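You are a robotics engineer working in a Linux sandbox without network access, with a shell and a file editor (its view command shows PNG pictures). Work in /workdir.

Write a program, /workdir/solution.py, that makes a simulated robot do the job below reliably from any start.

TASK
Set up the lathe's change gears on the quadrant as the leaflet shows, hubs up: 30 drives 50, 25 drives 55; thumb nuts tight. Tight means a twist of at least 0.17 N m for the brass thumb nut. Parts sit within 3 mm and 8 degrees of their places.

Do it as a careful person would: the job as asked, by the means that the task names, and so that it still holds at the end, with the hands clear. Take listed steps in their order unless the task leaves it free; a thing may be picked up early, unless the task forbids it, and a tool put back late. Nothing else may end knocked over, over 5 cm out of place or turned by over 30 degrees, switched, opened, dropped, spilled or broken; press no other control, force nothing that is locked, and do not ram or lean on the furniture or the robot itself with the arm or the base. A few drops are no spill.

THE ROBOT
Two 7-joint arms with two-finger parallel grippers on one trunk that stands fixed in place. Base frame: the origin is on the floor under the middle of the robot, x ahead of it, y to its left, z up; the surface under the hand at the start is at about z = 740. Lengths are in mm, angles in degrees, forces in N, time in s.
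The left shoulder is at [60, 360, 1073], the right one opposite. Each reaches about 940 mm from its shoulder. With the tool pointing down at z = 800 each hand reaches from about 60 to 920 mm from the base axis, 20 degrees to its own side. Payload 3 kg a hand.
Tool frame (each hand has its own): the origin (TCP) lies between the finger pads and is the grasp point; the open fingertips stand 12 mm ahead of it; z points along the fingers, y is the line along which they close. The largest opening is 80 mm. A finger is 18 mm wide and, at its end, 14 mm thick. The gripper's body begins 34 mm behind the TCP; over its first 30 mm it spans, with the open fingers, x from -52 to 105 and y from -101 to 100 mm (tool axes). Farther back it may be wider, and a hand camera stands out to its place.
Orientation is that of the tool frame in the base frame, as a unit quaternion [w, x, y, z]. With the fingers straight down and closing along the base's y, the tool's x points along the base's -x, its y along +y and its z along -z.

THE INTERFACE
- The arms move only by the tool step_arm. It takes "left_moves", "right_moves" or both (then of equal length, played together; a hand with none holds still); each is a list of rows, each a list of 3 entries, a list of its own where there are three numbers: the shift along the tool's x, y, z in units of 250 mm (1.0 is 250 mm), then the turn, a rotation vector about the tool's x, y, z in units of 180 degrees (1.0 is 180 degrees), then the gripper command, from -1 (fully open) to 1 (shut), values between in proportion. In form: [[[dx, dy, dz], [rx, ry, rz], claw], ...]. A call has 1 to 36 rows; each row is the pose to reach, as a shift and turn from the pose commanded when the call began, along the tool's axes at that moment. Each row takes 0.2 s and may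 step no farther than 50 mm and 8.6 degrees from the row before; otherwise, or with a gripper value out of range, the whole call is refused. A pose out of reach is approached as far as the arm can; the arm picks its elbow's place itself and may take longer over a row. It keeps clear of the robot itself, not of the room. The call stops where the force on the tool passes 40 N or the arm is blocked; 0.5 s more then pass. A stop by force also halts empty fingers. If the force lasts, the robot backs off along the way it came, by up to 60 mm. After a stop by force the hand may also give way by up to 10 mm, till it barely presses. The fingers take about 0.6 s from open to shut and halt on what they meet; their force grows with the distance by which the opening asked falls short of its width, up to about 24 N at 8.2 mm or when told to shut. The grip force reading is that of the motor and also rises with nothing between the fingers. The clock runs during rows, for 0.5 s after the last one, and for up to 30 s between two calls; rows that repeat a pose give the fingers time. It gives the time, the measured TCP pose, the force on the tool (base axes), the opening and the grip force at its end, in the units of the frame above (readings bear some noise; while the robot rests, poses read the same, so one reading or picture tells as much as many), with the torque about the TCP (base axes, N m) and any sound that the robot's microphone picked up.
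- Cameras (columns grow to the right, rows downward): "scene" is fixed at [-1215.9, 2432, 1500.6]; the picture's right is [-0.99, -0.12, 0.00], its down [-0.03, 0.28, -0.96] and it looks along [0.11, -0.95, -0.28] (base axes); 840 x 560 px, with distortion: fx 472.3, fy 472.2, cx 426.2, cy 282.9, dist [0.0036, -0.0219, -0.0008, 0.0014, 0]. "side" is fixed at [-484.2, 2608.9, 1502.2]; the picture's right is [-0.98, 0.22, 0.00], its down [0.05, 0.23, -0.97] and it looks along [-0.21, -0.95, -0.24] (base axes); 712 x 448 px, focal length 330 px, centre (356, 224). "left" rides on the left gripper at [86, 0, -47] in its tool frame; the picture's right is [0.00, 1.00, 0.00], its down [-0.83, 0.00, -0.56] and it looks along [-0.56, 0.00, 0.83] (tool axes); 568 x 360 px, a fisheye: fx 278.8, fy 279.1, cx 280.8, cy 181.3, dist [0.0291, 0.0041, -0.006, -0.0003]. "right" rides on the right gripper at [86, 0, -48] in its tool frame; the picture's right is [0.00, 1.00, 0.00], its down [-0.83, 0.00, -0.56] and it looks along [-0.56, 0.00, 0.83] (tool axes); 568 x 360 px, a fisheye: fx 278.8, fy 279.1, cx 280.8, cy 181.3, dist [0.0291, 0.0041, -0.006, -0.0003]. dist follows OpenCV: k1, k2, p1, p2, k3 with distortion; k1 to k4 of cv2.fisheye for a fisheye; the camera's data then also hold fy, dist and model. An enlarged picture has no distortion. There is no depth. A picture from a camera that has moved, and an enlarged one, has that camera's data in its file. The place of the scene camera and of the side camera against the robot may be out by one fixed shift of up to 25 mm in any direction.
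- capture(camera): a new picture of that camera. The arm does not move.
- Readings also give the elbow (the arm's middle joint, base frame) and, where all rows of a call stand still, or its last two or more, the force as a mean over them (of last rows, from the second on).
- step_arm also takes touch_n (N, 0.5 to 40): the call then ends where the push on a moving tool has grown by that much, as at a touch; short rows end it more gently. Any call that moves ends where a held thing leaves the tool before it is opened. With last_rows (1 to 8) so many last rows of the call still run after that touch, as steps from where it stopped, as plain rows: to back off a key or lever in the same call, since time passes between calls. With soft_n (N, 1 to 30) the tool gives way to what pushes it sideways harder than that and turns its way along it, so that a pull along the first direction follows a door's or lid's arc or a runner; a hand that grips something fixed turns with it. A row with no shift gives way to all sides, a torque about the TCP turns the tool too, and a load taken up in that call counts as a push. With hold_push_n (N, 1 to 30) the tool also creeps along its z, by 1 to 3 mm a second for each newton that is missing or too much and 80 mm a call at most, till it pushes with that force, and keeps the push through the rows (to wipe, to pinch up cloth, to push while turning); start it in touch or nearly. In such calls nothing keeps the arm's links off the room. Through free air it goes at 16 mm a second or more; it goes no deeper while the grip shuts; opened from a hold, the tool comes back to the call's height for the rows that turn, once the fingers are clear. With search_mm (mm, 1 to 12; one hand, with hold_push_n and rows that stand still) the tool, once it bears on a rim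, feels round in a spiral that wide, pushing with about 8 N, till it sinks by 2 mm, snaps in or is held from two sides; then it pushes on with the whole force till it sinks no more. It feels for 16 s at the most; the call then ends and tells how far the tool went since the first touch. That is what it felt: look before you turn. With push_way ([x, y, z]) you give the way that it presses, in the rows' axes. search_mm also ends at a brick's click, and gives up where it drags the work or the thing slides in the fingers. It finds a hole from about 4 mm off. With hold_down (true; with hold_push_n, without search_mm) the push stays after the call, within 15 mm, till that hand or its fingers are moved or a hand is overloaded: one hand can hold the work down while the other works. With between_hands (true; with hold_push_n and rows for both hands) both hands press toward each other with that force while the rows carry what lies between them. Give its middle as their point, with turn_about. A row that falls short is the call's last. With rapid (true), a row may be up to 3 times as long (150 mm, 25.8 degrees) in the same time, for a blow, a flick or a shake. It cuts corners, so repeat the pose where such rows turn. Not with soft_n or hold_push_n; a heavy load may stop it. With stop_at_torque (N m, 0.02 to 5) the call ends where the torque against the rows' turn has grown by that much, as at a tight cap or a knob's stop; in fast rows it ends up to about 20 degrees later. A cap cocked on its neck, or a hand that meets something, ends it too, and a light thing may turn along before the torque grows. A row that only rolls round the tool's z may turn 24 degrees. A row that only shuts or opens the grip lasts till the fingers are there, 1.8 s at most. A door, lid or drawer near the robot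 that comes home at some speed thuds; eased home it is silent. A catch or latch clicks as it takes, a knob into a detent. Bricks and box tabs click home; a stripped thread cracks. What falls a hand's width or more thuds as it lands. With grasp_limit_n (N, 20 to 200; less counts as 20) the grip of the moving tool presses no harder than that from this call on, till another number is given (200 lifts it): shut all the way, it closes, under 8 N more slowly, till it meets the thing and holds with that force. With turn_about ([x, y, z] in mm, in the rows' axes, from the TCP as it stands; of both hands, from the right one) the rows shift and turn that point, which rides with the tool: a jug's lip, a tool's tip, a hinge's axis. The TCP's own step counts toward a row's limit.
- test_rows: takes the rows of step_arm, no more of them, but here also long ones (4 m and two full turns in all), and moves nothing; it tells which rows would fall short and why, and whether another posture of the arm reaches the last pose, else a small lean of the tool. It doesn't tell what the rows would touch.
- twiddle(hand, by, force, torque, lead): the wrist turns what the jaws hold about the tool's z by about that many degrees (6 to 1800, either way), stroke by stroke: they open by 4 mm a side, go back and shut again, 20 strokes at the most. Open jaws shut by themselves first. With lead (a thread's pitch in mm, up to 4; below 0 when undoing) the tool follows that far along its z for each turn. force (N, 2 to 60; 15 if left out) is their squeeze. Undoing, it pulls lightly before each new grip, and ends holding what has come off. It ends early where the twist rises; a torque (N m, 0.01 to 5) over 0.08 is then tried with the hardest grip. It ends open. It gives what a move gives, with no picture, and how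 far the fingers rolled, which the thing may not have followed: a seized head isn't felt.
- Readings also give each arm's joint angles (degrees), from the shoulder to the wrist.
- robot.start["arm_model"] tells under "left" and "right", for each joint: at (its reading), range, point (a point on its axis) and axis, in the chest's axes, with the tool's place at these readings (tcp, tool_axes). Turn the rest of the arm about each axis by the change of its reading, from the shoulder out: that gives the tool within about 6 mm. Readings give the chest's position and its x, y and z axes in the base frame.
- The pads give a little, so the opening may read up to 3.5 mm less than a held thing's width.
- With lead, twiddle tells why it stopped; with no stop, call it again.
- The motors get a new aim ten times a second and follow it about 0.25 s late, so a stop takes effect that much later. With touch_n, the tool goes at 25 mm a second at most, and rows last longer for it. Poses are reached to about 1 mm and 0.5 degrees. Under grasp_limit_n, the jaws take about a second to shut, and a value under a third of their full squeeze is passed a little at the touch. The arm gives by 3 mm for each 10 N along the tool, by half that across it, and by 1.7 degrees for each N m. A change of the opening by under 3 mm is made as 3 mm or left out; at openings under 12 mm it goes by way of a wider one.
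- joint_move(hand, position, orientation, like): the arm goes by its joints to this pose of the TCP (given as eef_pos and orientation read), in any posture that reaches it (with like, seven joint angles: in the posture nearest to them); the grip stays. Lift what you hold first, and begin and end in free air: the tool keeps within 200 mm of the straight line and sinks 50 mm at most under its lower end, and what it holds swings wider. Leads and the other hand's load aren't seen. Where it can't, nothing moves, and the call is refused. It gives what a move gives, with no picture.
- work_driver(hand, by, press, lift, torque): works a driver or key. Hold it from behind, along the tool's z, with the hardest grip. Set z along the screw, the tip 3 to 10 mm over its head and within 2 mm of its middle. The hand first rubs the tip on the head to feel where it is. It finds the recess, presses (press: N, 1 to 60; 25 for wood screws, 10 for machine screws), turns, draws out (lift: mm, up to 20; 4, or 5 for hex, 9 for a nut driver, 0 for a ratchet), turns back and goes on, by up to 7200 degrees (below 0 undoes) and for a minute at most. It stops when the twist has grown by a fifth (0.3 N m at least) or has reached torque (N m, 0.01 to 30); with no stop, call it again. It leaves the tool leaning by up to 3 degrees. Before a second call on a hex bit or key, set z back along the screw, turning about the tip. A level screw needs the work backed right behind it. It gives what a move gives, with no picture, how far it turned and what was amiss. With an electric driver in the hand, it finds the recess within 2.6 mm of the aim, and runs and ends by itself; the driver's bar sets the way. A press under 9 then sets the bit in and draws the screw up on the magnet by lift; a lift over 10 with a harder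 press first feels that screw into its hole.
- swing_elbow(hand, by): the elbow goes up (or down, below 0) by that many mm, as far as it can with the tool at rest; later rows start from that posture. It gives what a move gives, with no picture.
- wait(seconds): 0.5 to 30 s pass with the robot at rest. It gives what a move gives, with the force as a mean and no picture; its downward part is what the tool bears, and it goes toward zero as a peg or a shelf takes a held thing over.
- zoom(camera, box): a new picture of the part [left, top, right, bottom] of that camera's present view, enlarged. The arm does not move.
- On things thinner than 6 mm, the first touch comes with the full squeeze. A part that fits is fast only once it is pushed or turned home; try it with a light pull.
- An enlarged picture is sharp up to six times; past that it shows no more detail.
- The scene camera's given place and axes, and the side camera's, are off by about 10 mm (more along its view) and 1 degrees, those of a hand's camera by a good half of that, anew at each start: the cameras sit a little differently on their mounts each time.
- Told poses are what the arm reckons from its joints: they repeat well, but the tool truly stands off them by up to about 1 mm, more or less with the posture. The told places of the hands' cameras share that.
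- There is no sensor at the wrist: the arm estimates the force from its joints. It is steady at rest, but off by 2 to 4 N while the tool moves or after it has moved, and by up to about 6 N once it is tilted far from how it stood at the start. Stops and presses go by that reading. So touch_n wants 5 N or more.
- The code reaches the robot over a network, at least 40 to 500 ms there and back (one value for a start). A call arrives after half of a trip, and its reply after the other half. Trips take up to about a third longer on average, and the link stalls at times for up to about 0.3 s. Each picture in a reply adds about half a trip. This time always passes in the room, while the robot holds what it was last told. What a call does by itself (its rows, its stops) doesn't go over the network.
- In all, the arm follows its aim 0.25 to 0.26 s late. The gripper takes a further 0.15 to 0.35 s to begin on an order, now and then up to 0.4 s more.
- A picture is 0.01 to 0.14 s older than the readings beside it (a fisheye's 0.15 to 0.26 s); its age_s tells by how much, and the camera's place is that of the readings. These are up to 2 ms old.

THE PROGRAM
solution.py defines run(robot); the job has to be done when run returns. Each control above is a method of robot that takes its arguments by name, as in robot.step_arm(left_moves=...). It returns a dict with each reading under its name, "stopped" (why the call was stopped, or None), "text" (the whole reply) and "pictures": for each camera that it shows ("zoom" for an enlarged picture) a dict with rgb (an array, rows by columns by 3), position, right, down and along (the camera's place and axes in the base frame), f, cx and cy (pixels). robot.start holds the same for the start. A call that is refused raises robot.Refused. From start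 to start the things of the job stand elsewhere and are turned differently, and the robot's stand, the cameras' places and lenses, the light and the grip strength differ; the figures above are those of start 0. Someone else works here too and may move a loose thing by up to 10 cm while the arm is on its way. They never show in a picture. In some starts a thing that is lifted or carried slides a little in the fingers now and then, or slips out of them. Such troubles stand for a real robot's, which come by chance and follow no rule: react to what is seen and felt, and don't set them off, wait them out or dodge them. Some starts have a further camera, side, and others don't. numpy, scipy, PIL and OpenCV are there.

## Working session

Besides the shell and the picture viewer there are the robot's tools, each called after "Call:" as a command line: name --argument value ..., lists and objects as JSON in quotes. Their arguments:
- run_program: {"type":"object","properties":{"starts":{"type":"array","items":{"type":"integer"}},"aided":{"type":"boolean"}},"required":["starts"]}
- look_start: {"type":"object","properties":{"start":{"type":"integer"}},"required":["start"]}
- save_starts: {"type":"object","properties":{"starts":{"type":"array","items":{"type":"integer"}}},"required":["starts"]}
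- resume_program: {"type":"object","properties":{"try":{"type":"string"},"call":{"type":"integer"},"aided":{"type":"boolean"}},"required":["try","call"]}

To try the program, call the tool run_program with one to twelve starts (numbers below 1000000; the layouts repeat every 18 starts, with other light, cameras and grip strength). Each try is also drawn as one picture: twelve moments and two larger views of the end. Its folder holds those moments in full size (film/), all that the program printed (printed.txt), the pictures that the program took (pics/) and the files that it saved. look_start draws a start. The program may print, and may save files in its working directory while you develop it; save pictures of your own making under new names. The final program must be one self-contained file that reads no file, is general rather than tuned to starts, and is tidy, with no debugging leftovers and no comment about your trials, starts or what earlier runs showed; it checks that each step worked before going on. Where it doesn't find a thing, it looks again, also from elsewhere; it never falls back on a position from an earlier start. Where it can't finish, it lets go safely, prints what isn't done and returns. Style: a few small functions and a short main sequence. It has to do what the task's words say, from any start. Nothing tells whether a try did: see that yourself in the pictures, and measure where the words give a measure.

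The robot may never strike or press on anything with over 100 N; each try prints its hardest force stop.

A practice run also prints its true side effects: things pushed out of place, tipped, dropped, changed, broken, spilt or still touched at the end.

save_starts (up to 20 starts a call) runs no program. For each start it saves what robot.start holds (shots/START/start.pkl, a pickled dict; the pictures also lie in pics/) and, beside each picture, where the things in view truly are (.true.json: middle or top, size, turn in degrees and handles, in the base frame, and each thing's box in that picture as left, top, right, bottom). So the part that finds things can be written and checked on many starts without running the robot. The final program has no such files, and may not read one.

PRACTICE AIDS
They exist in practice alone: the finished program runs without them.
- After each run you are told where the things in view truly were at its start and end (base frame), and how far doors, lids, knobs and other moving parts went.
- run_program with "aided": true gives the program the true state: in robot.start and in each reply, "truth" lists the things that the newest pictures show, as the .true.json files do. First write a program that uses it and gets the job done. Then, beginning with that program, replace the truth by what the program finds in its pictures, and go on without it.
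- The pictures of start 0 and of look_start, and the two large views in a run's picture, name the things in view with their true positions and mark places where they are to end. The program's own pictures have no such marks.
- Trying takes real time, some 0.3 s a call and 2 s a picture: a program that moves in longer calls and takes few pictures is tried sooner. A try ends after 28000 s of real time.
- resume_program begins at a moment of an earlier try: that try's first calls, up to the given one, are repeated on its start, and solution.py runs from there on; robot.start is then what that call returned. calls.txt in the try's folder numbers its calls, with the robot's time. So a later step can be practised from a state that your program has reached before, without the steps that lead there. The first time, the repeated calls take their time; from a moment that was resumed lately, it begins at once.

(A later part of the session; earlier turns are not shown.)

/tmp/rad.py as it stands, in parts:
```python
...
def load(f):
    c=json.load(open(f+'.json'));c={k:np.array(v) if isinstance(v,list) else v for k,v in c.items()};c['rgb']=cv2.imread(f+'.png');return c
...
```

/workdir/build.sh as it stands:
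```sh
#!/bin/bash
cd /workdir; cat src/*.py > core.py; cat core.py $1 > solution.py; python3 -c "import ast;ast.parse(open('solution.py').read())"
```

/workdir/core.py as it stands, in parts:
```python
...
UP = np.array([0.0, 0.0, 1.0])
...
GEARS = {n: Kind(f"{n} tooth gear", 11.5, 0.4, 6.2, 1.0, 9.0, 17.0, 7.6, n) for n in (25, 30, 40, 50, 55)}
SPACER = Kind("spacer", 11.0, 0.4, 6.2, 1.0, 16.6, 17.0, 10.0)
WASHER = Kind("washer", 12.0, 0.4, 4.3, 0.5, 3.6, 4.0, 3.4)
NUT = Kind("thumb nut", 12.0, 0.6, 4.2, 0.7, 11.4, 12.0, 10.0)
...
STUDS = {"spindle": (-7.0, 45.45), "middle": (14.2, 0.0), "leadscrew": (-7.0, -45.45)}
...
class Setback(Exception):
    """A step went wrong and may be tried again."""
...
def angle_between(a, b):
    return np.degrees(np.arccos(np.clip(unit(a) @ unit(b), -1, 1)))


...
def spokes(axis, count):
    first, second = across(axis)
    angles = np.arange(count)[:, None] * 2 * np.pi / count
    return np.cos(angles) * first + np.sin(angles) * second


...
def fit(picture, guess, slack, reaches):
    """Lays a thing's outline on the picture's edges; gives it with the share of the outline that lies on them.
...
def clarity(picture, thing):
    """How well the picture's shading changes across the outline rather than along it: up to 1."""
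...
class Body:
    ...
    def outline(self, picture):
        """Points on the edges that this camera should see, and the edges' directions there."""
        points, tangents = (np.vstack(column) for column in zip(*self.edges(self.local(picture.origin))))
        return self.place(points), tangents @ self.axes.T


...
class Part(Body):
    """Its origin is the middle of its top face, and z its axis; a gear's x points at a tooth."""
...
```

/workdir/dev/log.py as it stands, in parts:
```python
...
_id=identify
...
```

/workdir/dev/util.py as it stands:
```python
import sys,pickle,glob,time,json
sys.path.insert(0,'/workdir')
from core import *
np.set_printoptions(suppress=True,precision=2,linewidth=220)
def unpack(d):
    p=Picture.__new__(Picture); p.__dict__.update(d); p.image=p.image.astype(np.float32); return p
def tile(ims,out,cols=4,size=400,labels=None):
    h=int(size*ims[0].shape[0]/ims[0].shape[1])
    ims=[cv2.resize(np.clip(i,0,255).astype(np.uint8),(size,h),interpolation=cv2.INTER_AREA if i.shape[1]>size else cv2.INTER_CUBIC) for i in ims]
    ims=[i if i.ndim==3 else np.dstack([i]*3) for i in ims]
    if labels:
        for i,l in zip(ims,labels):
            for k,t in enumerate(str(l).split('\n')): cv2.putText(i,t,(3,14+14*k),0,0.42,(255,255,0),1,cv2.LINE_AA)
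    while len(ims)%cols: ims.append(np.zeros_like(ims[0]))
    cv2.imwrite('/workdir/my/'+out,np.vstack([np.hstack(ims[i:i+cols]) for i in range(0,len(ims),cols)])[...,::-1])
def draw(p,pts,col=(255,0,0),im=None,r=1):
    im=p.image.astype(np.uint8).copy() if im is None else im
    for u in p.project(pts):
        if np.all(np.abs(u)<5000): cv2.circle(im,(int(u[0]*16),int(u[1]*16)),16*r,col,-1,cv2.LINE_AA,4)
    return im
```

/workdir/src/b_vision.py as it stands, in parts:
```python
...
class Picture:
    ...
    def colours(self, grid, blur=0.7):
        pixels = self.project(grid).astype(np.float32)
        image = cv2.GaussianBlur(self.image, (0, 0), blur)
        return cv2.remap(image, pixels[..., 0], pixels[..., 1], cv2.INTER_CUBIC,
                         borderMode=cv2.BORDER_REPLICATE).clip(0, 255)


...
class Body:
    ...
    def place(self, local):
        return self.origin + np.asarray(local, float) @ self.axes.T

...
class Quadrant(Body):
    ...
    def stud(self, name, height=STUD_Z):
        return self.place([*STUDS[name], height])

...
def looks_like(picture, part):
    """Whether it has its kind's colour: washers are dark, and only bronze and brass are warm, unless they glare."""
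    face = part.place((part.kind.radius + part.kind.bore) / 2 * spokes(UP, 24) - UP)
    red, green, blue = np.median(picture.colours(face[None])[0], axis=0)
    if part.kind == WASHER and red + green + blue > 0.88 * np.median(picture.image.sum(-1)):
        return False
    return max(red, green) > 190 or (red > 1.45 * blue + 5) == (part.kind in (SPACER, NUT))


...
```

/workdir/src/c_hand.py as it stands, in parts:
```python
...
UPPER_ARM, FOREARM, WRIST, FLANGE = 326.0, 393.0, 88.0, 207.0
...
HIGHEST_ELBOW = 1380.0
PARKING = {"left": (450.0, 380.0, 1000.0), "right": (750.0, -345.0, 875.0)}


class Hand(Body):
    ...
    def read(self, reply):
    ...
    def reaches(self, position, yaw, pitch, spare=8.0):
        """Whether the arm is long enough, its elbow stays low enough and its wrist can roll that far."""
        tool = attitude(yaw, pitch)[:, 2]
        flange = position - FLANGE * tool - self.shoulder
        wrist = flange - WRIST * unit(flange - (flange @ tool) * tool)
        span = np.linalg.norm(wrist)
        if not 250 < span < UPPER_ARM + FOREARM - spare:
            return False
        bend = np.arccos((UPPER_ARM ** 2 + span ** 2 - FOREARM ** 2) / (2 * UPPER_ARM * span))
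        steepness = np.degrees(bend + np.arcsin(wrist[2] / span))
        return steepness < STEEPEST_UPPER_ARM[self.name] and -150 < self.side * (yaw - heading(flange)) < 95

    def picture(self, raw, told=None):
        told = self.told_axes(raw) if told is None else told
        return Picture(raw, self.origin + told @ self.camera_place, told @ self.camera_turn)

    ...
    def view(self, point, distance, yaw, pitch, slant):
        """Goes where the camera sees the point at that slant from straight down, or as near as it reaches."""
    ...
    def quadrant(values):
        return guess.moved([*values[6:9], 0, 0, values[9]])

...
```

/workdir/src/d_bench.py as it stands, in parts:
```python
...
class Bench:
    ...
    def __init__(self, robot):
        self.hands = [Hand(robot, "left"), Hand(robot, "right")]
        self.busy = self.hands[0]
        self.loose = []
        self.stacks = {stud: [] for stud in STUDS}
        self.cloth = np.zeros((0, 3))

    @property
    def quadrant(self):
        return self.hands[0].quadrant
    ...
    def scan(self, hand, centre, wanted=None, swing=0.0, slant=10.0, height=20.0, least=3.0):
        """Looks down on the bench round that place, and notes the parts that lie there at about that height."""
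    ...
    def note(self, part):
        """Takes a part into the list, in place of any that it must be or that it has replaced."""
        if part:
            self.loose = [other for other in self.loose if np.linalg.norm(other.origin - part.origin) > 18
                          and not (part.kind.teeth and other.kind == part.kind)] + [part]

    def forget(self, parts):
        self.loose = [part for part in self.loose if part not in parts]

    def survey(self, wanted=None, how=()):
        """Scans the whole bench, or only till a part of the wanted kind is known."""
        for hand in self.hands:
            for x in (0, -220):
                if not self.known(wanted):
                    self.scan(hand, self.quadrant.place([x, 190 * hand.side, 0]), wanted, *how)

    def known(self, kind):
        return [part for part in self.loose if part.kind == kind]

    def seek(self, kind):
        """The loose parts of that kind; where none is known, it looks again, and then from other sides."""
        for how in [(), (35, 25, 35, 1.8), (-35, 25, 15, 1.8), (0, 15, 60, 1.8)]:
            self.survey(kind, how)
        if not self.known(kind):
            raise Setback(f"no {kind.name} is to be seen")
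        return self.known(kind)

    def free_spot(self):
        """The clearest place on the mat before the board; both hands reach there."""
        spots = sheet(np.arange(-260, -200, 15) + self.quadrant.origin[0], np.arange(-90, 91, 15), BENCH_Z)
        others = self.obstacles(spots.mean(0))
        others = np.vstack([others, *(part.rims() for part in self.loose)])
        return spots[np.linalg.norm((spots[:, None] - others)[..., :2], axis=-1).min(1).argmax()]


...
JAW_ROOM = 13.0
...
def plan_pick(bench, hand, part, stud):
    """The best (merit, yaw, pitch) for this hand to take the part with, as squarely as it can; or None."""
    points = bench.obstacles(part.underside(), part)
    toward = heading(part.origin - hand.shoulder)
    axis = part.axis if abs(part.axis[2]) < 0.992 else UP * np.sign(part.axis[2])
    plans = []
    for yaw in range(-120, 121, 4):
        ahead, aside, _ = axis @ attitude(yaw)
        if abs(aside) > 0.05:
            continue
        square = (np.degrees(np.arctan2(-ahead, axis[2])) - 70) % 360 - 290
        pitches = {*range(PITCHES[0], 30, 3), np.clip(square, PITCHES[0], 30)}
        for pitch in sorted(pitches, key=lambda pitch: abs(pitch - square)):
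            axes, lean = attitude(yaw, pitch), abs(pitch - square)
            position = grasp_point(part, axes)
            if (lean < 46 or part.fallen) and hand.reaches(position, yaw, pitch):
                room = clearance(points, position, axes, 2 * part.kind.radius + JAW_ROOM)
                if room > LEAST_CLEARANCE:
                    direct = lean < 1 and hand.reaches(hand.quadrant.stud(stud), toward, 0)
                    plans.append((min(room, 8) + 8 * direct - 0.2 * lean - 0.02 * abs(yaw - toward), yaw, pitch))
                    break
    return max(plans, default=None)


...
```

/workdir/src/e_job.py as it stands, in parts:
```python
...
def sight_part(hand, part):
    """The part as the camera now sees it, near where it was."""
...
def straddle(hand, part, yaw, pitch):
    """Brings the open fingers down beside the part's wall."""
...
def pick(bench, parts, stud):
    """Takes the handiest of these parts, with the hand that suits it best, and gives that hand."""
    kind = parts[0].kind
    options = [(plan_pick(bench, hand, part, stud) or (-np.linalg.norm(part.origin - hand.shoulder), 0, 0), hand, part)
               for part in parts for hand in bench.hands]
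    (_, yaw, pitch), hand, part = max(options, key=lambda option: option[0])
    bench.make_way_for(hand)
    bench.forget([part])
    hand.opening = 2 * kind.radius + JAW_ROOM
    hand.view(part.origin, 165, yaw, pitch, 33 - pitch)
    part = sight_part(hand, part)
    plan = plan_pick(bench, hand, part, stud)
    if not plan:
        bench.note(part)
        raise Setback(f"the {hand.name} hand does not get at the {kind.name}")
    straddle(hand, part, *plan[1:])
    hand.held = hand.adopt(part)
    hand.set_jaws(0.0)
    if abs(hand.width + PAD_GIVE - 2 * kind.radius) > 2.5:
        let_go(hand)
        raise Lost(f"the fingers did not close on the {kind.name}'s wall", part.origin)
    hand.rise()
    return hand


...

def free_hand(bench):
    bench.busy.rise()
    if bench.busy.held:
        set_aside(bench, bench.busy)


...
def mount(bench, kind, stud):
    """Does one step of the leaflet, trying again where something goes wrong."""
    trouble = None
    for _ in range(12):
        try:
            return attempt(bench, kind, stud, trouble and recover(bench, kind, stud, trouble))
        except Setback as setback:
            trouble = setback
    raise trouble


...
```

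```bash
cd /workdir; python3 sum.py 037 | cut -c1-220 | grep -v "no longer where"; grep -n "id \[" runs/037_start18/printed.txt | head -40 | cut -c1-170
```

```text
## runs/037_start18 L0
  * 2 * swing_elbow right [680.2, -200.5, 899.9] [-0.5, 0.3, 0.2] 79.9  ['right hand out of reach, approached as far as the arm can: row 1']
  * 11 * swing_elbow left [735.0, 56.6, 914.5] [-0.6, 2.5, -1.3] 79.9  ['left hand out of reach, approached as far as the arm can: row 1']
  * 27 * swing_elbow right [684.7, 50.1, 903.7] [-0.8, 0.2, -1.5] 79.9  ['right hand out of reach, approached as far as the arm can: row 1']
  * 30 * swing_elbow right [668.7, 19.8, 901.8] [-1.5, 0.4, -0.1] 79.9  ['right hand out of reach, approached as far as the arm can: row 1']
  * 118 * step_arm left [821.4, 137.6, 863.7] [0.6, 1.8, -1.4] 0.0 stopped in row 7 (left hand): the held thing left the tool; the commanded pose is now the  []
  ! 118 spacer spindle -> Trying again: the spacer is not between the fingers.
  ! 153 25 tooth gear middle -> Trying again: the 25 tooth gear needs a better hold.
  * 190 * step_arm right [764.9, -106.4, 869.2] [-0.7, 0.0, -0.4] 0.0 stopped in row 7 (right hand): the held thing left the tool; the commanded pose is now the ['heard: thud']
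  ! 190 55 tooth gear leadscrew -> Trying again: the 55 tooth gear is not between the fingers.
  * 299 * step_arm left [603.1, -178.7, 870.9] [1.0, 1.6, 0.2] 35.9  ['left hand out of reach, approached as far as the arm can: row 11 (row 11: the arm would meet the other arm; short by 12.0 mm and 2.0 degrees)']
  * 301 * step_arm left [603.3, -178.5, 870.8] [1.0, 1.7, 0.2] 35.9  ['left hand out of reach, approached as far as the arm can: row 1 (row 1: the arm would meet the other arm; short by 9.0 mm and 1.0 degrees)']
  * 302 * step_arm left [603.3, -178.5, 870.8] [1.1, 1.6, 0.2] 35.9  ['left hand out of reach, approached as far as the arm can: row 1 (row 1: the arm would meet the other arm; short by 9.0 mm and 1.0 degrees)']
  * 303 * step_arm left [603.3, -178.5, 870.8] [1.0, 1.5, 0.0] 35.9  ['left hand out of reach, approached as far as the arm can: row 1 (row 1: the arm would meet the other arm; short by 9.0 mm and 1.0 degrees)']
  ! 303 thumb nut middle -> Trying again: the left hand fell short of its aim.
  END 519 1413s END cpu 238
  picks l-8 l0 l-4 l-12/-3 r20 l-40 r12 r16 l-16 l-20 l-8 l-40 l-36
  rise 0.31 0.29 0.46 0.45 0.14 0.54 0.62 0.42 0.37 0.77 0.88
  twist .1-950 .1-900 .1+286 .27-60 W .18+2 | .1-1100 .1-930 .1+87 .27-60 W .18+2 |
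## runs/037_start19 L1
  * 8 * swing_elbow left [688.5, 60.1, 904.4] [-2.5, 0.1, 1.6] 79.9  ['left hand out of reach, approached as far as the arm can: row 1']
  * 11 * swing_elbow left [692.3, 62.8, 905.3] [-0.9, -1.4, 0.7] 79.9  ['left hand out of reach, approached as far as the arm can: row 1']
  ! 130 25 tooth gear middle -> Trying again: the 25 tooth gear is not between the fingers.
  * 133 * step_arm left [628.6, -101.0, 961.3] [-1.8, 0.3, -0.1] 79.9  ['left hand out of reach, approached as far as the arm can: row 7 (row 7: the arm would meet the other arm; short by 20.0 mm and 7.0 degrees)']
  END 313 1145s END cpu 61
  picks l0 l-4 l-4 l-20 r20 r8 r44 l-16 l-12 r31 r32 l-28
  rise 1.06 1.02 0.7 1.35 0.47 0.75 1.09 0.87 0.8 1.85 1.65 1.55
  twist .1-980 .1-890 .1+261 .27-60 W .18+28 | .1-980 .1-900 .1+251 .27+2 | .1-960 .1-900 .1+262 .27-60 W .18+21 |
## runs/037_start20 L2
  * 10 * swing_elbow left [739.4, 70.0, 918.7] [1.1, -0.5, 0.3] 80.0  ['left hand out of reach, approached as far as the arm can: row 1']
  * 13 * swing_elbow left [704.8, 107.3, 911.3] [1.6, -0.3, 0.0] 80.0  ['left hand out of reach, approached as far as the arm can: row 1']
  * 31 * swing_elbow right [730.6, 45.7, 911.7] [-0.2, 0.6, -0.2] 80.0  ['right hand out of reach, approached as far as the arm can: row 1']
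  * 34 * swing_elbow right [714.3, 39.7, 907.7] [-0.6, 2.0, 1.1] 80.0  ['right hand out of reach, approached as far as the arm can: row 1']
  * 132 * swing_elbow left [687.8, -73.9, 865.7] [1.4, 0.6, 0.0] 35.0  ['left hand out of reach, approached as far as the arm can: row 1']
  END 311 1266s END cpu 56
  picks l-4 l-8 l0 l-8 l-60 r12 l-16 l-20 l-8 l-40 l-44 l-28
  rise 0.39 0.15 -0.04 0.45 0.59 -0.04 0.56 0.26 0.72 1.18 0.93 0.89
  twist .1-950 .1-900 .1+286 .27-60 W .18+2 | .1-950 .1-900 .1+302 .27-60 W .18+2 | .1-950 .1-900 .1+313 .27-60 W .18+22 |
## runs/037_start22 L4
  * 10 * swing_elbow left [685.3, -43.6, 908.8] [0.4, 0.8, -0.2] 80.1  ['left hand out of reach, approached as far as the arm can: row 1']
  * 22 * swing_elbow right [685.5, -46.8, 912.4] [1.4, 0.1, 0.4] 80.1  ['right hand out of reach, approached as far as the arm can: row 1']
  * 31 * swing_elbow right [688.9, -49.0, 912.5] [1.1, -0.1, 0.7] 80.1  ['right hand out of reach, approached as far as the arm can: row 1']
  ! 134 25 tooth gear middle -> Trying again: the 25 tooth gear is not between the fingers.
  * 200 * swing_elbow right [581.8, 158.6, 866.4] [0.7, 0.3, 1.9] 36.1  ['right hand out of reach, approached as far as the arm can: row 1']
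  * 218 * swing_elbow right [582.3, 97.9, 865.4] [2.1, -1.1, 3.2] 37.4  ['right hand out of reach, approached as far as the arm can: row 1']
  END 324 1204s END cpu 60
  picks l-12 l-28 l-12 l-20/-3 r12 r4 l-32 r44 r40 r16 r28 r24
  rise 0.97 1.4 0.71 0.5 0.98 -0.36 1.32 0.64 0.91 0.86 1.05 0.73
  twist .1-990 .1-900 .1+261 .27-60 W .18+2 | .1-990 .1-900 .1+262 .27-60 W .18+12 | .1-1000 .1-900 .1+261 .27-60 W .18+11 |
## runs/037_start24 L6
  * 2 * swing_elbow right [679.9, -200.3, 900.2] [-0.5, 2.3, 0.5] 80.0  ['right hand out of reach, approached as far as the arm can: row 1']
  * 9 * swing_elbow left [678.2, 57.8, 913.1] [-0.1, 0.9, 0.4] 80.0  ['left hand out of reach, approached as far as the arm can: row 1']
  * 12 * swing_elbow left [681.4, 61.2, 914.0] [0.3, -0.9, -0.4] 80.0  ['left hand out of reach, approached as far as the arm can: row 1']
  * 24 * swing_elbow right [685.4, 53.2, 909.6] [-1.2, -0.8, -0.3] 80.0  ['right hand out of reach, approached as far as the arm can: row 1']
  * 33 * swing_elbow right [690.1, 51.3, 909.6] [-1.1, 1.4, -2.2] 80.0  ['right hand out of reach, approached as far as the arm can: row 1']
  ! 82 spacer leadscrew -> Trying again: the spacer is not between the fingers.
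  * 182 * swing_elbow right [581.8, 138.3, 866.5] [0.6, 0.0, -1.1] 35.5  ['right hand out of reach, approached as far as the arm can: row 1']
  * 325 * swing_elbow left [682.8, 8.9, 866.0] [-0.1, 0.4, -1.5] 37.0  ['left hand out of reach, approached as far as the arm can: row 1']
  END 328 1283s END cpu 59
  picks l-4 l-12 l0 l-24 r16 r12 r44 l-16 l-12 r20 l0/-24 l-28
  rise 0.71 0.81 0.49 0.5 0.56 0.67 1.39 1.06 1.1 1.37 0.58 0.65
  twist .1-970 .1-900 .1+260 .27-60 W .18+2 | .1-950 .1-910 .1+285 .27-60 W .18+1 | .1-960 .1-900 .1+301 .27-60 W .18+21 |
  sight [('305', [-1.1, 0.96, 0.04, -0.36])]
## runs/037_start44 L8
  * 2 * swing_elbow right [680.1, -200.3, 900.2] [0.7, 0.0, 1.0] 80.0  ['right hand out of reach, approached as far as the arm can: row 1']
  * 9 * swing_elbow left [677.8, 59.5, 915.0] [-1.5, 0.1, 0.7] 80.0  ['left hand out of reach, approached as far as the arm can: row 1']
  * 12 * swing_elbow left [680.7, 62.4, 914.0] [-0.2, 0.4, -0.4] 80.0  ['left hand out of reach, approached as far as the arm can: row 1']
  * 22 * swing_elbow right [750.3, -344.6, 875.0] [-0.1, 0.5, 1.6] 80.0  ['right hand out of reach, approached as far as the arm can: row 1']
  * 25 * swing_elbow right [685.7, 52.3, 908.3] [0.5, -0.1, 1.5] 80.0  ['right hand out of reach, approached as far as the arm can: row 1']
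  * 32 * swing_elbow right [657.2, 41.6, 901.7] [0.5, 0.7, 1.6] 80.0  ['right hand out of reach, approached as far as the arm can: row 1']
  * 35 * swing_elbow right [688.8, 50.4, 909.6] [0.3, -0.3, 1.7] 80.0  ['right hand out of reach, approached as far as the arm can: row 1']
  * 252 * swing_elbow right [540.1, 109.8, 864.2] [0.1, 0.2, 1.0] 37.5  ['right hand out of reach, approached as far as the arm can: row 1']
  END 312 1248s END cpu 52
  picks l-8 l0 l0 l-20 r20 r8 r44 l-16 l-12 l-32 r44 r20
  rise 0.46 0.9 0.54 0.82 0.46 0.5 1.02 0.97 0.57 1.07 1.13 0.77
  twist .1-960 .1-900 .1+261 .27-60 W .18+2 | .1-980 .1-900 .1+251 .27-60 W .18+2 | .1-990 .1-890 .1+261 .27-60 W .18-40 .18+2 |
## runs/037_start49 L13
  * 2 * swing_elbow right [679.8, -200.1, 900.2] [-0.4, 0.1, 0.0] 80.0  ['right hand out of reach, approached as far as the arm can: row 1']
  * 9 * swing_elbow left [682.2, 61.6, 913.5] [1.2, 0.1, 0.1] 80.0  ['left hand out of reach, approached as far as the arm can: row 1']
  * 12 * swing_elbow left [686.3, 63.1, 913.8] [2.9, 0.9, 1.5] 80.0  ['left hand out of reach, approached as far as the arm can: row 1']
  * 22 * swing_elbow right [750.4, -344.9, 875.3] [0.1, 0.8, 0.5] 80.0  ['right hand out of reach, approached as far as the arm can: row 1']
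  * 25 * swing_elbow right [685.5, 52.0, 910.6] [0.7, -0.7, 0.3] 80.0  ['right hand out of reach, approached as far as the arm can: row 1']
  * 32 * swing_elbow right [657.7, 41.9, 902.3] [-1.6, 0.4, 0.2] 80.0  ['right hand out of reach, approached as far as the arm can: row 1']
  * 35 * swing_elbow right [689.9, 50.3, 911.3] [-0.3, -0.2, 0.6] 80.0  ['right hand out of reach, approached as far as the arm can: row 1']
  * 170 * swing_elbow right [582.7, 137.9, 865.6] [-1.0, 0.2, 0.4] 36.1  ['right hand out of reach, approached as far as the arm can: row 1']
  ! 291 thumb nut leadscrew -> Trying again: the thumb nut needs a better hold.
  END 333 1272s END cpu 57
  picks l-12 l-24 l0 l-16 l-36/-3 r12 r44 l-16 l-12 l-32 l-16 r0/-24 l-36
  rise 0.53 0.97 0.75 0.52 0.29 0.17 1.06 1.21 0.92 1.24 1.54 0.98
  twist .1-960 .1-900 .1+286 .27-60 W .18+2 | .1-1100 .1-940 .1+111 .27-60 W .18+2 | .1-1100 .1-940 .1+86 .27-60 W .18+2 |
## runs/037_start52 L16
  * 10 * swing_elbow left [735.0, 7.4, 909.6] [0.9, -3.5, 0.8] 80.0  ['left hand out of reach, approached as far as the arm can: row 1']
  * 30 * swing_elbow right [739.6, 0.6, 910.8] [0.7, 0.3, 0.2] 80.0  ['right hand out of reach, approached as far as the arm can: row 1']
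  END 309 1260s END cpu 54
  picks l-12 l-8 l-4 l-12 l-16/-3 r8 l-20 l-24 l-16 r32 r20 l-16
  rise 0.5 0.61 0.33 1.09 0.54 0.48 0.85 1.2 1.3 1.55 1.24 1.4
  twist .1-980 .1-890 .1+286 .27-60 W .18+2 | .1-980 .1-900 .1+261 .27-60 W .18-40 .18+24 | .1-1100 .1-930 .1+86 .27-60 W .18-40 .18+17 |
7:[38 70s]   id [617.38 349.54 760.  ] spacer [618.65 348.11 765.31] ax [ 0. -0.  1.] ph 0.0
8:[39 70s]   id [828.88 333.04 760.  ] 50 tooth gear [826.97 331.95 764.47] ax [ 0.02 -0.    1.  ] ph 0.5
9:[40 70s]   id [792.88 234.04 760.  ] 30 tooth gear [791.52 234.7  764.26] ax [0.01 0.   1.  ] ph -1.6
10:[41 70s]   id [633.88 139.54 760.  ] washer [634.63 140.07 760.57] ax [0.   0.02 1.  ] ph 0.0
11:[42 70s]   id [822.88 135.04 760.  ] spacer [820.57 137.96 765.2 ] ax [ 0. -0.  1.] ph 0.0
12:[43 70s]   id [633.88 199.54 760.  ] washer [634.38 200.06 760.47] ax [0.01 0.01 1.  ] ph 0.0
13:[44 70s]   id [633.88 259.54 760.  ] washer [634.13 260.06 760.61] ax [ 0.01 -0.01  1.  ] ph 0.0
14:[45 70s]   id [842.38 319.54 760.  ] None
15:[51 97s]   id [ 656.44 -136.95  760.  ] thumb nut [ 657.28 -137.21  762.39] ax [0.01 0.06 1.  ] ph -0.0
16:[52 97s]   id [ 695.44 -195.45  760.  ] 40 tooth gear [ 695.23 -194.19  766.18] ax [-0.01 -0.    1.  ] ph 0.0
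17:[53 97s]   id [ 734.44 -124.95  760.  ] 25 tooth gear [ 733.21 -125.17  766.49] ax [0. 0. 1.] ph 1.8
18:[54 97s]   id [ 791.44 -195.45  760.  ] 55 tooth gear [ 790.53 -194.39  765.28] ax [ 0.01 -0.    1.  ] ph 1.6
19:[55 97s]   id [ 765.94 -193.95  760.  ] None
20:[58 112s]   id [ 545.94 -104.86  760.  ] thumb nut [ 548.56 -104.56  754.98] ax [0.   0.01 1.  ] ph -0.0
21:[59 112s]   id [ 592.44 -212.86  760.  ] thumb nut [ 592.22 -212.95  761.2 ] ax [-0.01  0.01  1.  ] ph -0.0
66:[121 231s]   id [821.9 133.6 760. ] spacer [819.77 135.52 765.41] ax [ 0.01 -0.    1.  ] ph -0.0
67:[122 231s]   id [695.9 138.1 760. ] thumb nut [688.23 128.36 759.92] ax [-1.   -0.   -0.03] ph -179.9
68:[123 231s]   id [694.4  96.1 760. ] thumb nut [688.17 107.16 763.43] ax [-1.   -0.   -0.03] ph -179.9
119:[193 367s]   id [ 774.4 -135.9  760. ] 55 tooth gear [ 773.   -134.76  765.61] ax [-0.01 -0.01  1.  ] ph 2.6
120:[194 367s]   id [ 748.9 -134.4  760. ] None
225:[343 1071s]   id [634.73 248.86 760.  ] None
226:[344 1071s]   id [691.73 137.86 760.  ] None
227:[345 1071s]   id [723.23  -6.14 760.  ] None
228:[346 1071s]   id [634.73 190.36 760.  ] None
234:[355 1094s]   id [633.17 248.66 760.  ] None
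235:[356 1094s]   id [723.17  -3.34 760.  ] None
236:[357 1094s]   id [691.67  85.16 760.  ] None
237:[358 1094s]   id [633.17 190.16 760.  ] None
238:[359 1094s]   id [693.17 139.16 760.  ] None
239:[360 1094s]   id [693.17 -28.84 760.  ] None
243:[367 1117s]   id [692.38  84.04 760.  ] thumb nut [688.89  96.16 760.92] ax [-1.    0.01 -0.03] ph 179.7
244:[368 1117s]   id [695.38 487.54 760.  ] None
245:[369 1117s]   id [695.38 136.54 760.  ] thumb nut [689.   128.47 763.4 ] ax [-1.    0.01 -0.02] ph 179.8
246:[370 1117s]   id [779.38 480.04 760.  ] None
247:[371 1117s]   id [653.38 486.04 760.  ] None
250:[376 1134s]   id [635.5  248.97 760.  ] None
251:[377 1134s]   id [722.5   -6.03 760.  ] None
252:[378 1134s]   id [634.   190.47 760.  ] None
253:[379 1134s]   id [695.5  137.97 760.  ] None
254:[380 1134s]   id [694.   -28.53 760.  ] None
```

```bash
cd /workdir; awk '/STEP thumb nut spindle/{f=1} f' runs/037_start18/printed.txt | grep -v twiddle | head -90 | cut -c1-170; cat dev/v5.py
```

```text
[267 494s] == STEP thumb nut spindle
[269 498s]   fit thumb nut [ 656.63 -137.37  760.92] ax [0.01 0.   1.  ] ph -0.0 0.86
[272 504s] feel 0.3 [ 656.64 -137.36  763.38] off [-0.04 -0.34  0.02] F [0.2, 0.8, 1.2]
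[274 509s] picked left yaw -40 pitch 0 w 23.0 thumb nut [0.19 0.27 2.48] ax [-0.01  0.01 -1.  ] ph 140.3
[275 509s]   fit thumb nut [ 656.35 -137.17  863.58] ax [ 0.01 -0.    1.  ] ph -0.0 0.9
[275 509s] hold thumb nut [0.05 0.13 2.62] ax [-0.01  0.   -1.  ] ph 140.3 w 23.0
[275 509s] plan_place 0
[277 514s] sight [ 0.25  0.07 -0.04] 0.05
[278 514s]   fit thumb nut [732.58  99.95 862.27] ax [ 0.01 -0.    1.  ] ph 39.5 0.87
[278 514s] hold thumb nut [-0.09  0.14  2.73] ax [-0.01  0.   -1.  ] ph 140.3 w 23.0
[280 519s] feel 2.4 [732.08 100.9  839.17] off [-0.28  0.2   2.33] F [0.1, 2.2, 5.4]
[294 749s] wring [732.9 100.9 833.9]
[298 765s]   fit thumb nut [732.49 100.98 831.06] ax [-0. -0.  1.] ph -0.0 0.82
[298 765s] INSPECT spindle thumb nut [0.52 0.03 0.77]
[298 765s] == STEP thumb nut middle
[299 769s]    * step_arm left [603.1, -178.7, 870.9] [1.0, 1.6, 0.2] 35.9  ['left hand out of reach, approached as far as the arm can: row 11 (row 11: the arm would meet 
[300 769s]   fit thumb nut [ 592.   -212.81  760.61] ax [-0.01  0.    1.  ] ph 0.0 0.81
[301 771s]    * step_arm left [603.3, -178.5, 870.8] [1.0, 1.7, 0.2] 35.9  ['left hand out of reach, approached as far as the arm can: row 1 (row 1: the arm would meet th
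[302 772s]    * step_arm left [603.3, -178.5, 870.8] [1.1, 1.6, 0.2] 35.9  ['left hand out of reach, approached as far as the arm can: row 1 (row 1: the arm would meet th
[303 773s]    * step_arm left [603.3, -178.5, 870.8] [1.0, 1.5, 0.0] 35.9  ['left hand out of reach, approached as far as the arm can: row 1 (row 1: the arm would meet th
Trying again: the left hand fell short of its aim.
[305 776s]   fit None 0.0
[307 780s]   fit None 0.0
[307 780s] INSPECT middle thumb nut None
[309 784s]   fit thumb nut [ 548.63 -103.89  752.1 ] ax [0.01 0.01 1.  ] ph -0.0 0.86
[312 790s] feel 0.8 [ 548.66 -103.87  754.61] off [-0.46  0.67  0.09] F [0.9, 0.3, 1.5]
[314 795s] picked left yaw -36 pitch 0 w 22.7 thumb nut [-0.75 -0.31  2.6 ] ax [-0.    0.02 -1.  ] ph 143.8
[315 795s]   fit thumb nut [ 549.82 -103.38  862.65] ax [0.01 0.01 1.  ] ph 0.0 0.87
[315 795s] hold thumb nut [-1.01  0.17  3.15] ax [-0.01  0.01 -1.  ] ph 143.7 w 22.7
[315 795s] plan_place 0
[317 800s] sight [ 0.14 -0.21 -0.14] -0.24
[318 800s]   fit thumb nut [753.31  56.21 861.91] ax [0.01 0.01 1.  ] ph 36.0 0.83
[318 800s] hold thumb nut [-0.93  0.21  3.09] ax [-0.    0.01 -1.  ] ph 143.7 w 22.7
[320 805s] feel 2.6 [752.56  55.22 839.42] off [ 0.14 -0.22  2.58] F [-2.6, 2.0, 5.7]
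[334 1048s] wring [753.7  55.2 834.3]
[338 1065s]   fit thumb nut [753.53  55.36 831.16] ax [-0.  0.  1.] ph 0.0 0.84
[338 1065s] INSPECT middle thumb nut [ 0.19 -0.26  0.88]
[338 1065s] == STEP thumb nut leadscrew
[340 1068s]   fit None 0.0
Trying again: the thumb nut is no longer where it lay.
[343 1071s]   id [634.73 248.86 760.  ] None
[344 1071s]   id [691.73 137.86 760.  ] None
[345 1071s]   id [723.23  -6.14 760.  ] None
[346 1071s]   id [634.73 190.36 760.  ] None
[348 1083s]   fit None 0.0
[350 1087s]   fit None 0.0
[350 1087s] INSPECT leadscrew thumb nut None
[352 1090s]   fit None 0.0
Trying again: the thumb nut is no longer where it lay.
[355 1094s]   id [633.17 248.66 760.  ] None
[356 1094s]   id [723.17  -3.34 760.  ] None
[357 1094s]   id [691.67  85.16 760.  ] None
[358 1094s]   id [633.17 190.16 760.  ] None
[359 1094s]   id [693.17 139.16 760.  ] None
[360 1094s]   id [693.17 -28.84 760.  ] None
[362 1110s]   fit None 0.0
[364 1113s]   fit None 0.0
[364 1113s] INSPECT leadscrew thumb nut None
[367 1117s]   id [692.38  84.04 760.  ] thumb nut [688.89  96.16 760.92] ax [-1.    0.01 -0.03] ph 179.7
[368 1117s]   id [695.38 487.54 760.  ] None
[369 1117s]   id [695.38 136.54 760.  ] thumb nut [689.   128.47 763.4 ] ax [-1.    0.01 -0.02] ph 179.8
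[370 1117s]   id [779.38 480.04 760.  ] None
[371 1117s]   id [653.38 486.04 760.  ] None
[373 1131s]   fit None 0.0
Trying again: the thumb nut is no longer where it lay.
[376 1134s]   id [635.5  248.97 760.  ] None
[377 1134s]   id [722.5   -6.03 760.  ] None
[378 1134s]   id [634.   190.47 760.  ] None
[379 1134s]   id [695.5  137.97 760.  ] None
[380 1134s]   id [694.   -28.53 760.  ] None
[382 1149s]   fit None 0.0
[384 1152s]   fit None 0.0
[384 1152s] INSPECT leadscrew thumb nut None
[386 1156s]   fit None 0.0
Trying again: the thumb nut is no longer where it lay.
[389 1159s]   id [633.89 249.66 760.  ] None
[390 1159s]   id [722.39  -0.84 760.  ] None
[391 1159s]   id [633.89 189.66 760.  ] None
[392 1159s]   id [695.39  98.16 760.  ] None
[393 1159s]   id [695.39 138.66 760.  ] None
[394 1159s]   id [693.89 -29.34 760.  ] None
[396 1176s]   fit None 0.0
[398 1179s]   fit None 0.0
[398 1179s] INSPECT leadscrew thumb nut None
[401 1183s]   id [692.38 136.54 760.  ] thumb nut [688.86 128.21 762.94] ax [-1.    0.01 -0.02] ph 179.7
[402 1183s]   id [651.88 484.54 760.  ] None
[403 1183s]   id [695.38  96.04 760.  ] thumb nut [688.62  99.86 765.47] ax [-1.    0.01 -0.03] ph 179.6
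[404 1183s]   id [693.88 484.54 760.  ] None
[406 1195s]   fit None 0.0
Trying again: the thumb nut is no longer where it lay.
from util import *
import os
ims=[];lab=[]
for a in sys.argv[1:]:
    r,n=a.split(':')
    f=glob.glob(f'/workdir/runs/{r}/p{int(n):03d}_*.pkl')
    if f:
        d,e=pickle.load(open(f[0],'rb')); im=d['image']
    else: im=cv2.imread(glob.glob(f'/workdir/runs/{r}/pics/{int(n):03d}_*.png')[0])[...,::-1]
    h,w=im.shape[:2]; s=max(h,w); o=np.zeros((s,s,3),np.uint8); o[:h,:w]=im
    ims.append(o); lab.append(a)
tile(ims,'a.png',min(4,len(ims)),480,lab)
```

```bash
cd /workdir; ./build.sh; cat > dev/v9.py <<'P'
from util import *
K={k.name:k for k in (*GEARS.values(),SPACER,WASHER,NUT)}
ims=[];lab=[]
for a in sys.argv[1:]:
    r,n=a.split(':')
    d,(spot,res)=pickle.load(open(f'/workdir/runs/{r}/p{int(n):03d}_id.pkl','rb')); p=unpack(d); im=p.image.astype(np.uint8); t=a
    if res:
        part=Part(res[0],res[1],K[res[2]]); im=draw(p,part.outline(p)[0])
        t+=f"\n{res[2]} share {fit(p,part,(3,3,6,8,8,1),(0.3,0.2))[1]:.2f} clar {clarity(p,part):.2f} face {angle_between(part.axis,p.origin-part.origin):.0f} n {len(part.outline(p)[0])}"
    h,w=im.shape[:2]; s=max(h,w); o=np.zeros((s,s,3),np.uint8); o[:h,:w]=im
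    ims.append(o); lab.append(t)
tile(ims,'a.png',min(4,len(ims)),480,lab)
P
cd dev; python3 v9.py 037_start18:122 037_start18:123 037_start18:367 037_start18:369
```

```text
(no output)
```

View /workdir/my/a.png

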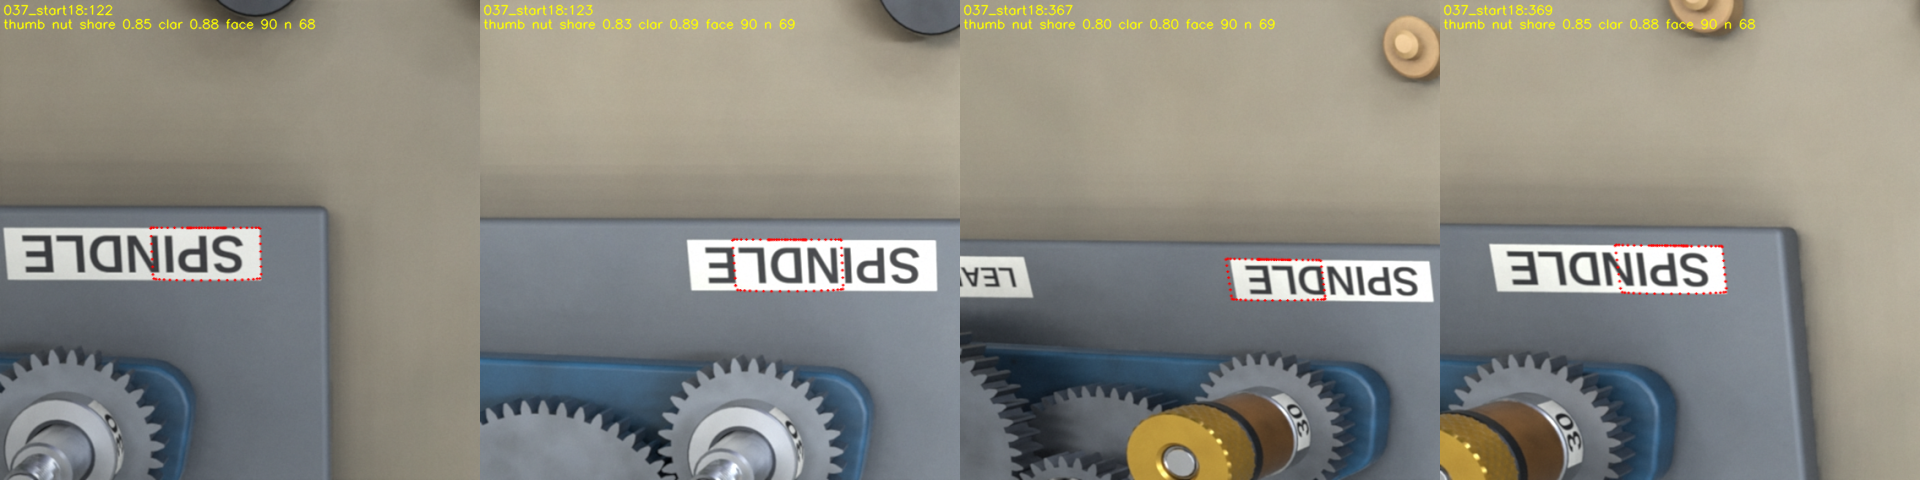

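```bash
cd /workdir; python3 - <<'P'
def sub(f,a,b):
    s=open(f).read(); assert s.count(a)==1,(f,a); open(f,'w').write(s.replace(a,b))
b='src/b_vision.py'
sub(b,'''    """Whether it has its kind's colour: washers are dark, and only bronze and brass are warm, unless they glare."""
    face = part.place((part.kind.radius + part.kind.bore) / 2 * spokes(UP, 24) - UP)
    red, green, blue = np.median(picture.colours(face[None])[0], axis=0)
    if part.kind == WASHER and red + green + blue > 0.88 * np.median(picture.image.sum(-1)):
        return False
    return max(red, green) > 190 or (red > 1.45 * blue + 5) == (part.kind in (SPACER, NUT))
''','''    """Whether it has its kind's colour: washers are dark, and only bronze and brass are warm, unless a face glares."""
    kind = part.kind
    face_on = angle_between(part.axis, picture.origin - part.origin) < 65
    ring = part.place((kind.radius + kind.bore) / 2 * spokes(UP, 24) - (1 if face_on else kind.wall / 2) * UP)
    red, green, blue = np.median(picture.colours(ring[None])[0], axis=0)
    if kind == WASHER and red + green + blue > 0.88 * np.median(picture.image.sum(-1)):
        return False
    return face_on and max(red, green) > 190 or (red > 1.45 * blue + 5) == (kind in (SPACER, NUT))
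''')
c='src/c_hand.py'
sub(c,'''"right": (750.0, -345.0, 875.0)}
''','''"right": (750.0, -345.0, 875.0)}
LEEWAY = {"left": 150.0, "right": 200.0}  # how far a hand may cross the middle while the other is parked
''')
sub(c,'''        """Whether the arm is long enough, its elbow stays low enough and its wrist can roll that far."""''',
'''        """Whether the arm is long enough, keeps clear of the other and of the shelf, and can roll its wrist that far."""''')
sub(c,'''        if not 250 < span < UPPER_ARM + FOREARM - spare:''','''        if not 250 < span < UPPER_ARM + FOREARM - spare or self.side * position[1] < -LEEWAY[self.name]:''')
d='src/d_bench.py'
sub(d,'''        self.cloth = np.zeros((0, 3))

''','''        self.cloth = np.zeros((0, 3))
        self.mishaps = []  # the hand, its place and its yaw, each time that the present step went wrong

''')
sub(d,'''        """Takes a part into the list, in place of any that it must be or that it has replaced."""
        if part:
''','''        """Takes a part that is not on a stud into the list, in place of any that it must be or has replaced."""
        if part and all(np.linalg.norm((part.origin - self.quadrant.stud(stud))[:2]) > 10 for stud in STUDS):
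''')
sub(d,'''    def forget(self, parts):
        self.loose = [part for part in self.loose if part not in parts]
''','''    def forget(self, part):
        self.loose = [other for other in self.loose if other is not part]
''')
sub(d,'''        """Scans the whole bench, or only till a part of the wanted kind is known."""
        for hand in self.hands:
            for x in (0, -220):
                if not self.known(wanted):
                    self.scan(hand, self.quadrant.place([x, 190 * hand.side, 0]), wanted, *how)
''','''        for hand in self.hands:
            for x in (0, -220):
                self.scan(hand, self.quadrant.place([x, 190 * hand.side, 0]), wanted, *how)
''')
sub(d,'''            self.survey(kind, how)
        if not''','''            if not self.known(kind):
                self.survey(kind, how)
        if not''')
sub(d,'''    def free_spot(self):''','''    def doubt(self, hand, place, yaw):
        """What speaks against this approach: mishaps there, the more so if they came of a like one."""
        return sum(1 + 3 * (who is hand and abs(how - yaw) < 20)
                   for who, where, how in self.mishaps if np.linalg.norm((where - place)[:2]) < 50)

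    def free_spot(self):''')
sub(d,'''                    plans.append((min(room, 8) + 8 * direct - 0.2 * lean - 0.02 * abs(yaw - toward), yaw, pitch))
''','''                    merit = min(room, 8) + 8 * direct - 0.2 * lean - 0.02 * abs(yaw - toward)
                    plans.append((merit - bench.doubt(hand, position, yaw), yaw, pitch))
''')
e='src/e_job.py'
sub(e,'''    bench.forget([part])
    hand.opening = 2 * kind.radius + JAW_ROOM
    hand.view(part.origin, 165, yaw, pitch, 33 - pitch)
    part = sight_part(hand, part)
    plan = plan_pick(bench, hand, part, stud)
    if not plan:
        bench.note(part)
        raise Setback(f"the {hand.name} hand does not get at the {kind.name}")
    straddle(hand, part, *plan[1:])
''','''    hand.opening = 2 * kind.radius + JAW_ROOM
    hand.view(part.origin, 165, yaw, pitch, 33 - pitch)
    bench.forget(part)
    part = sight_part(hand, part)
    bench.note(part)
    plan = plan_pick(bench, hand, part, stud)
    if not plan:
        raise Setback(f"the {hand.name} hand does not get at the {kind.name}")
    straddle(hand, part, *plan[1:])
    bench.forget(part)
''')
sub(e,'''    free_hand(bench)
    if isinstance(trouble, Lost):
        bench.scan(bench.busy, trouble.place, kind)
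''','''    bench.mishaps.append((bench.busy, bench.busy.origin, bench.busy.yaw))
    free_hand(bench)
    if isinstance(trouble, Lost):
        bench.scan(bench.busy, trouble.place, kind)
    if len(bench.mishaps) % 5 == 0:
        bench.survey(kind)
''')
sub(e,'''    trouble = None
    for _ in range(12):''','''    trouble, bench.mishaps = None, []
    for _ in range(16):''')
P
./build.sh; awk 'length>120{print FILENAME": "FNR}' src/*.py
cat > dev/t_looks.py <<'P'
from util import *
K={k.name:k for k in (*GEARS.values(),SPACER,WASHER,NUT)}
n=0
for f in sorted(glob.glob('/workdir/runs/0[23][0-9]_*/p*_id.pkl')+glob.glob('/workdir/runs/0[23][0-9]_*/p*_fit.pkl')):
    try:
        d,e=pickle.load(open(f,'rb'))
        if f.endswith('id.pkl'):
            if not e[1]: continue
            part=Part(e[1][0],e[1][1],K[e[1][2]])
        else:
            if not e[3]: continue
            part=Part(e[3][0],e[3][1],K[e[1]])
    except Exception as x: continue
    p=unpack(d); n+=1
    a=angle_between(part.axis,p.origin-part.origin)
    ok=looks_like(p,part)
    if a>60 or not ok: print(f[14:],part.kind.name,part.origin,round(a),ok)
print(n)
P
cd dev; timeout 550 python3 t_looks.py | cut -c1-130 | tail -70
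```

```text
src/c_hand.py: 109
037_start18/p189_fit.pkl 55 tooth gear [ 789.84 -194.97  860.77] 67 True
037_start18/p206_fit.pkl 55 tooth gear [ 772.16 -134.47  861.95] 67 True
037_start18/p209_fit.pkl 55 tooth gear [731.91   8.62 867.34] 67 True
037_start18/p275_fit.pkl thumb nut [ 656.35 -137.17  863.58] 61 True
037_start18/p278_fit.pkl thumb nut [732.58  99.95 862.27] 61 True
037_start18/p315_fit.pkl thumb nut [ 549.82 -103.38  862.65] 61 True
037_start18/p318_fit.pkl thumb nut [753.31  56.21 861.91] 61 True
037_start18/p367_id.pkl thumb nut [688.89  96.16 760.92] 90 False
037_start18/p369_id.pkl thumb nut [689.   128.47 763.4 ] 90 False
037_start18/p401_id.pkl thumb nut [688.86 128.21 762.94] 90 False
037_start18/p403_id.pkl thumb nut [688.62  99.86 765.47] 90 False
037_start18/p436_id.pkl thumb nut [688.43  99.15 764.58] 90 False
037_start18/p437_id.pkl thumb nut [688.68 127.85 762.79] 90 False
037_start18/p467_id.pkl thumb nut [688.94 128.49 763.2 ] 90 False
037_start18/p470_id.pkl thumb nut [688.68  99.72 764.94] 90 False
037_start18/p500_id.pkl thumb nut [688.7   97.15 760.6 ] 89 False
037_start18/p501_id.pkl thumb nut [688.82 128.48 763.71] 90 False
037_start19/p151_fit.pkl 25 tooth gear [ 722.68 -118.24  862.67] 62 True
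037_start19/p154_fit.pkl 25 tooth gear [704.14  56.68 867.92] 62 True
037_start19/p168_fit.pkl 55 tooth gear [ 778.76 -243.75  861.24] 61 True
037_start19/p171_fit.pkl 55 tooth gear [682.5   10.87 868.36] 61 True
037_start19/p238_fit.pkl thumb nut [499.93 -45.14 864.58] 63 True
037_start19/p241_fit.pkl thumb nut [681.99 103.45 862.82] 63 True
037_start19/p268_fit.pkl thumb nut [499.24  16.34 863.32] 63 True
037_start19/p271_fit.pkl thumb nut [703.42  56.66 862.37] 63 True
037_start20/p069_fit.pkl 30 tooth gear [685.3  327.66 861.24] 63 True
037_start20/p072_fit.pkl 30 tooth gear [731.64 101.11 867.6 ] 62 True
037_start20/p086_fit.pkl spacer [785.15 261.79 863.37] 63 True
037_start20/p089_fit.pkl spacer [734.31   9.54 866.87] 64 True
037_start20/p103_fit.pkl 50 tooth gear [766.27 363.19 861.61] 62 True
037_start20/p106_fit.pkl 50 tooth gear [755.7   55.04 867.69] 62 True
037_start20/p120_fit.pkl spacer [672.99 267.44 863.32] 64 True
037_start20/p123_fit.pkl spacer [733.26 101.38 868.06] 64 True
037_start20/p138_fit.pkl 25 tooth gear [690.93 -78.13 861.  ] 62 True
037_start20/p141_fit.pkl 25 tooth gear [753.71  55.34 867.5 ] 62 True
037_start20/p174_fit.pkl washer [635.52 200.72 858.32] 61 True
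037_start20/p177_fit.pkl washer [732.7  100.36 854.42] 61 True
037_start20/p191_fit.pkl washer [635.21 140.19 857.53] 60 True
037_start20/p194_fit.pkl washer [754.8   55.9  854.54] 60 True
037_start20/p208_fit.pkl washer [637.59 260.   858.34] 61 True
037_start20/p211_fit.pkl washer [732.04   9.64 854.22] 61 True
037_start20/p225_fit.pkl thumb nut [507.06 -22.2  862.42] 63 True
037_start20/p228_fit.pkl thumb nut [732.68 101.63 861.39] 63 True
037_start20/p256_fit.pkl thumb nut [ 619.46 -153.18  863.05] 64 True
037_start20/p259_fit.pkl thumb nut [753.4   55.49 863.09] 63 True
037_start20/p287_fit.pkl thumb nut [552.45 116.28 862.99] 64 True
037_start20/p290_fit.pkl thumb nut [733.41   9.11 862.37] 64 True
037_start22/p085_fit.pkl spacer [544.08 105.73 863.52] 60 True
037_start22/p088_fit.pkl spacer [682.7  -89.72 867.35] 60 True
037_start22/p119_fit.pkl spacer [786.08  34.   862.8 ] 63 True
037_start22/p122_fit.pkl spacer [684.82   1.1  869.03] 63 True
037_start22/p241_fit.pkl thumb nut [ 537.66 -223.61  863.73] 61 True
037_start22/p244_fit.pkl thumb nut [682.43   0.53 863.55] 61 True
037_start22/p271_fit.pkl thumb nut [ 426.24 -167.37  862.28] 60 True
037_start22/p301_fit.pkl thumb nut [ 565.17 -139.95  862.54] 60 True
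037_start22/p304_fit.pkl thumb nut [682.94 -90.6  863.2 ] 60 True
037_start24/p088_id.pkl thumb nut [638.93 127.83 760.05] 90 False
037_start24/p101_fit.pkl spacer [758.   212.64 862.  ] 60 True
037_start24/p104_fit.pkl spacer [683.32  10.11 867.2 ] 60 True
037_start24/p241_fit.pkl thumb nut [ 504.5  -196.51  862.86] 60 True
037_start24/p244_fit.pkl thumb nut [683.95  98.97 862.42] 60 True
037_start24/p303_fit.pkl thumb nut [563.56  80.72 863.72] 61 True
037_start24/p306_fit.pkl thumb nut [682.09  10.28 860.96] 61 True
037_start49/p140_fit.pkl 25 tooth gear [712.79 -90.22 861.22] 60 True
037_start49/p143_fit.pkl 25 tooth gear [705.3   54.25 868.25] 60 True
037_start49/p158_fit.pkl 55 tooth gear [ 739.7  -195.56  863.21] 63 True
037_start49/p161_fit.pkl 55 tooth gear [682.44   9.87 867.01] 63 True
037_start49/p176_fit.pkl washer [584.22 139.57 858.23] 61 True
037_start49/p179_fit.pkl washer [682.54 100.78 854.32] 61 True
1615
```

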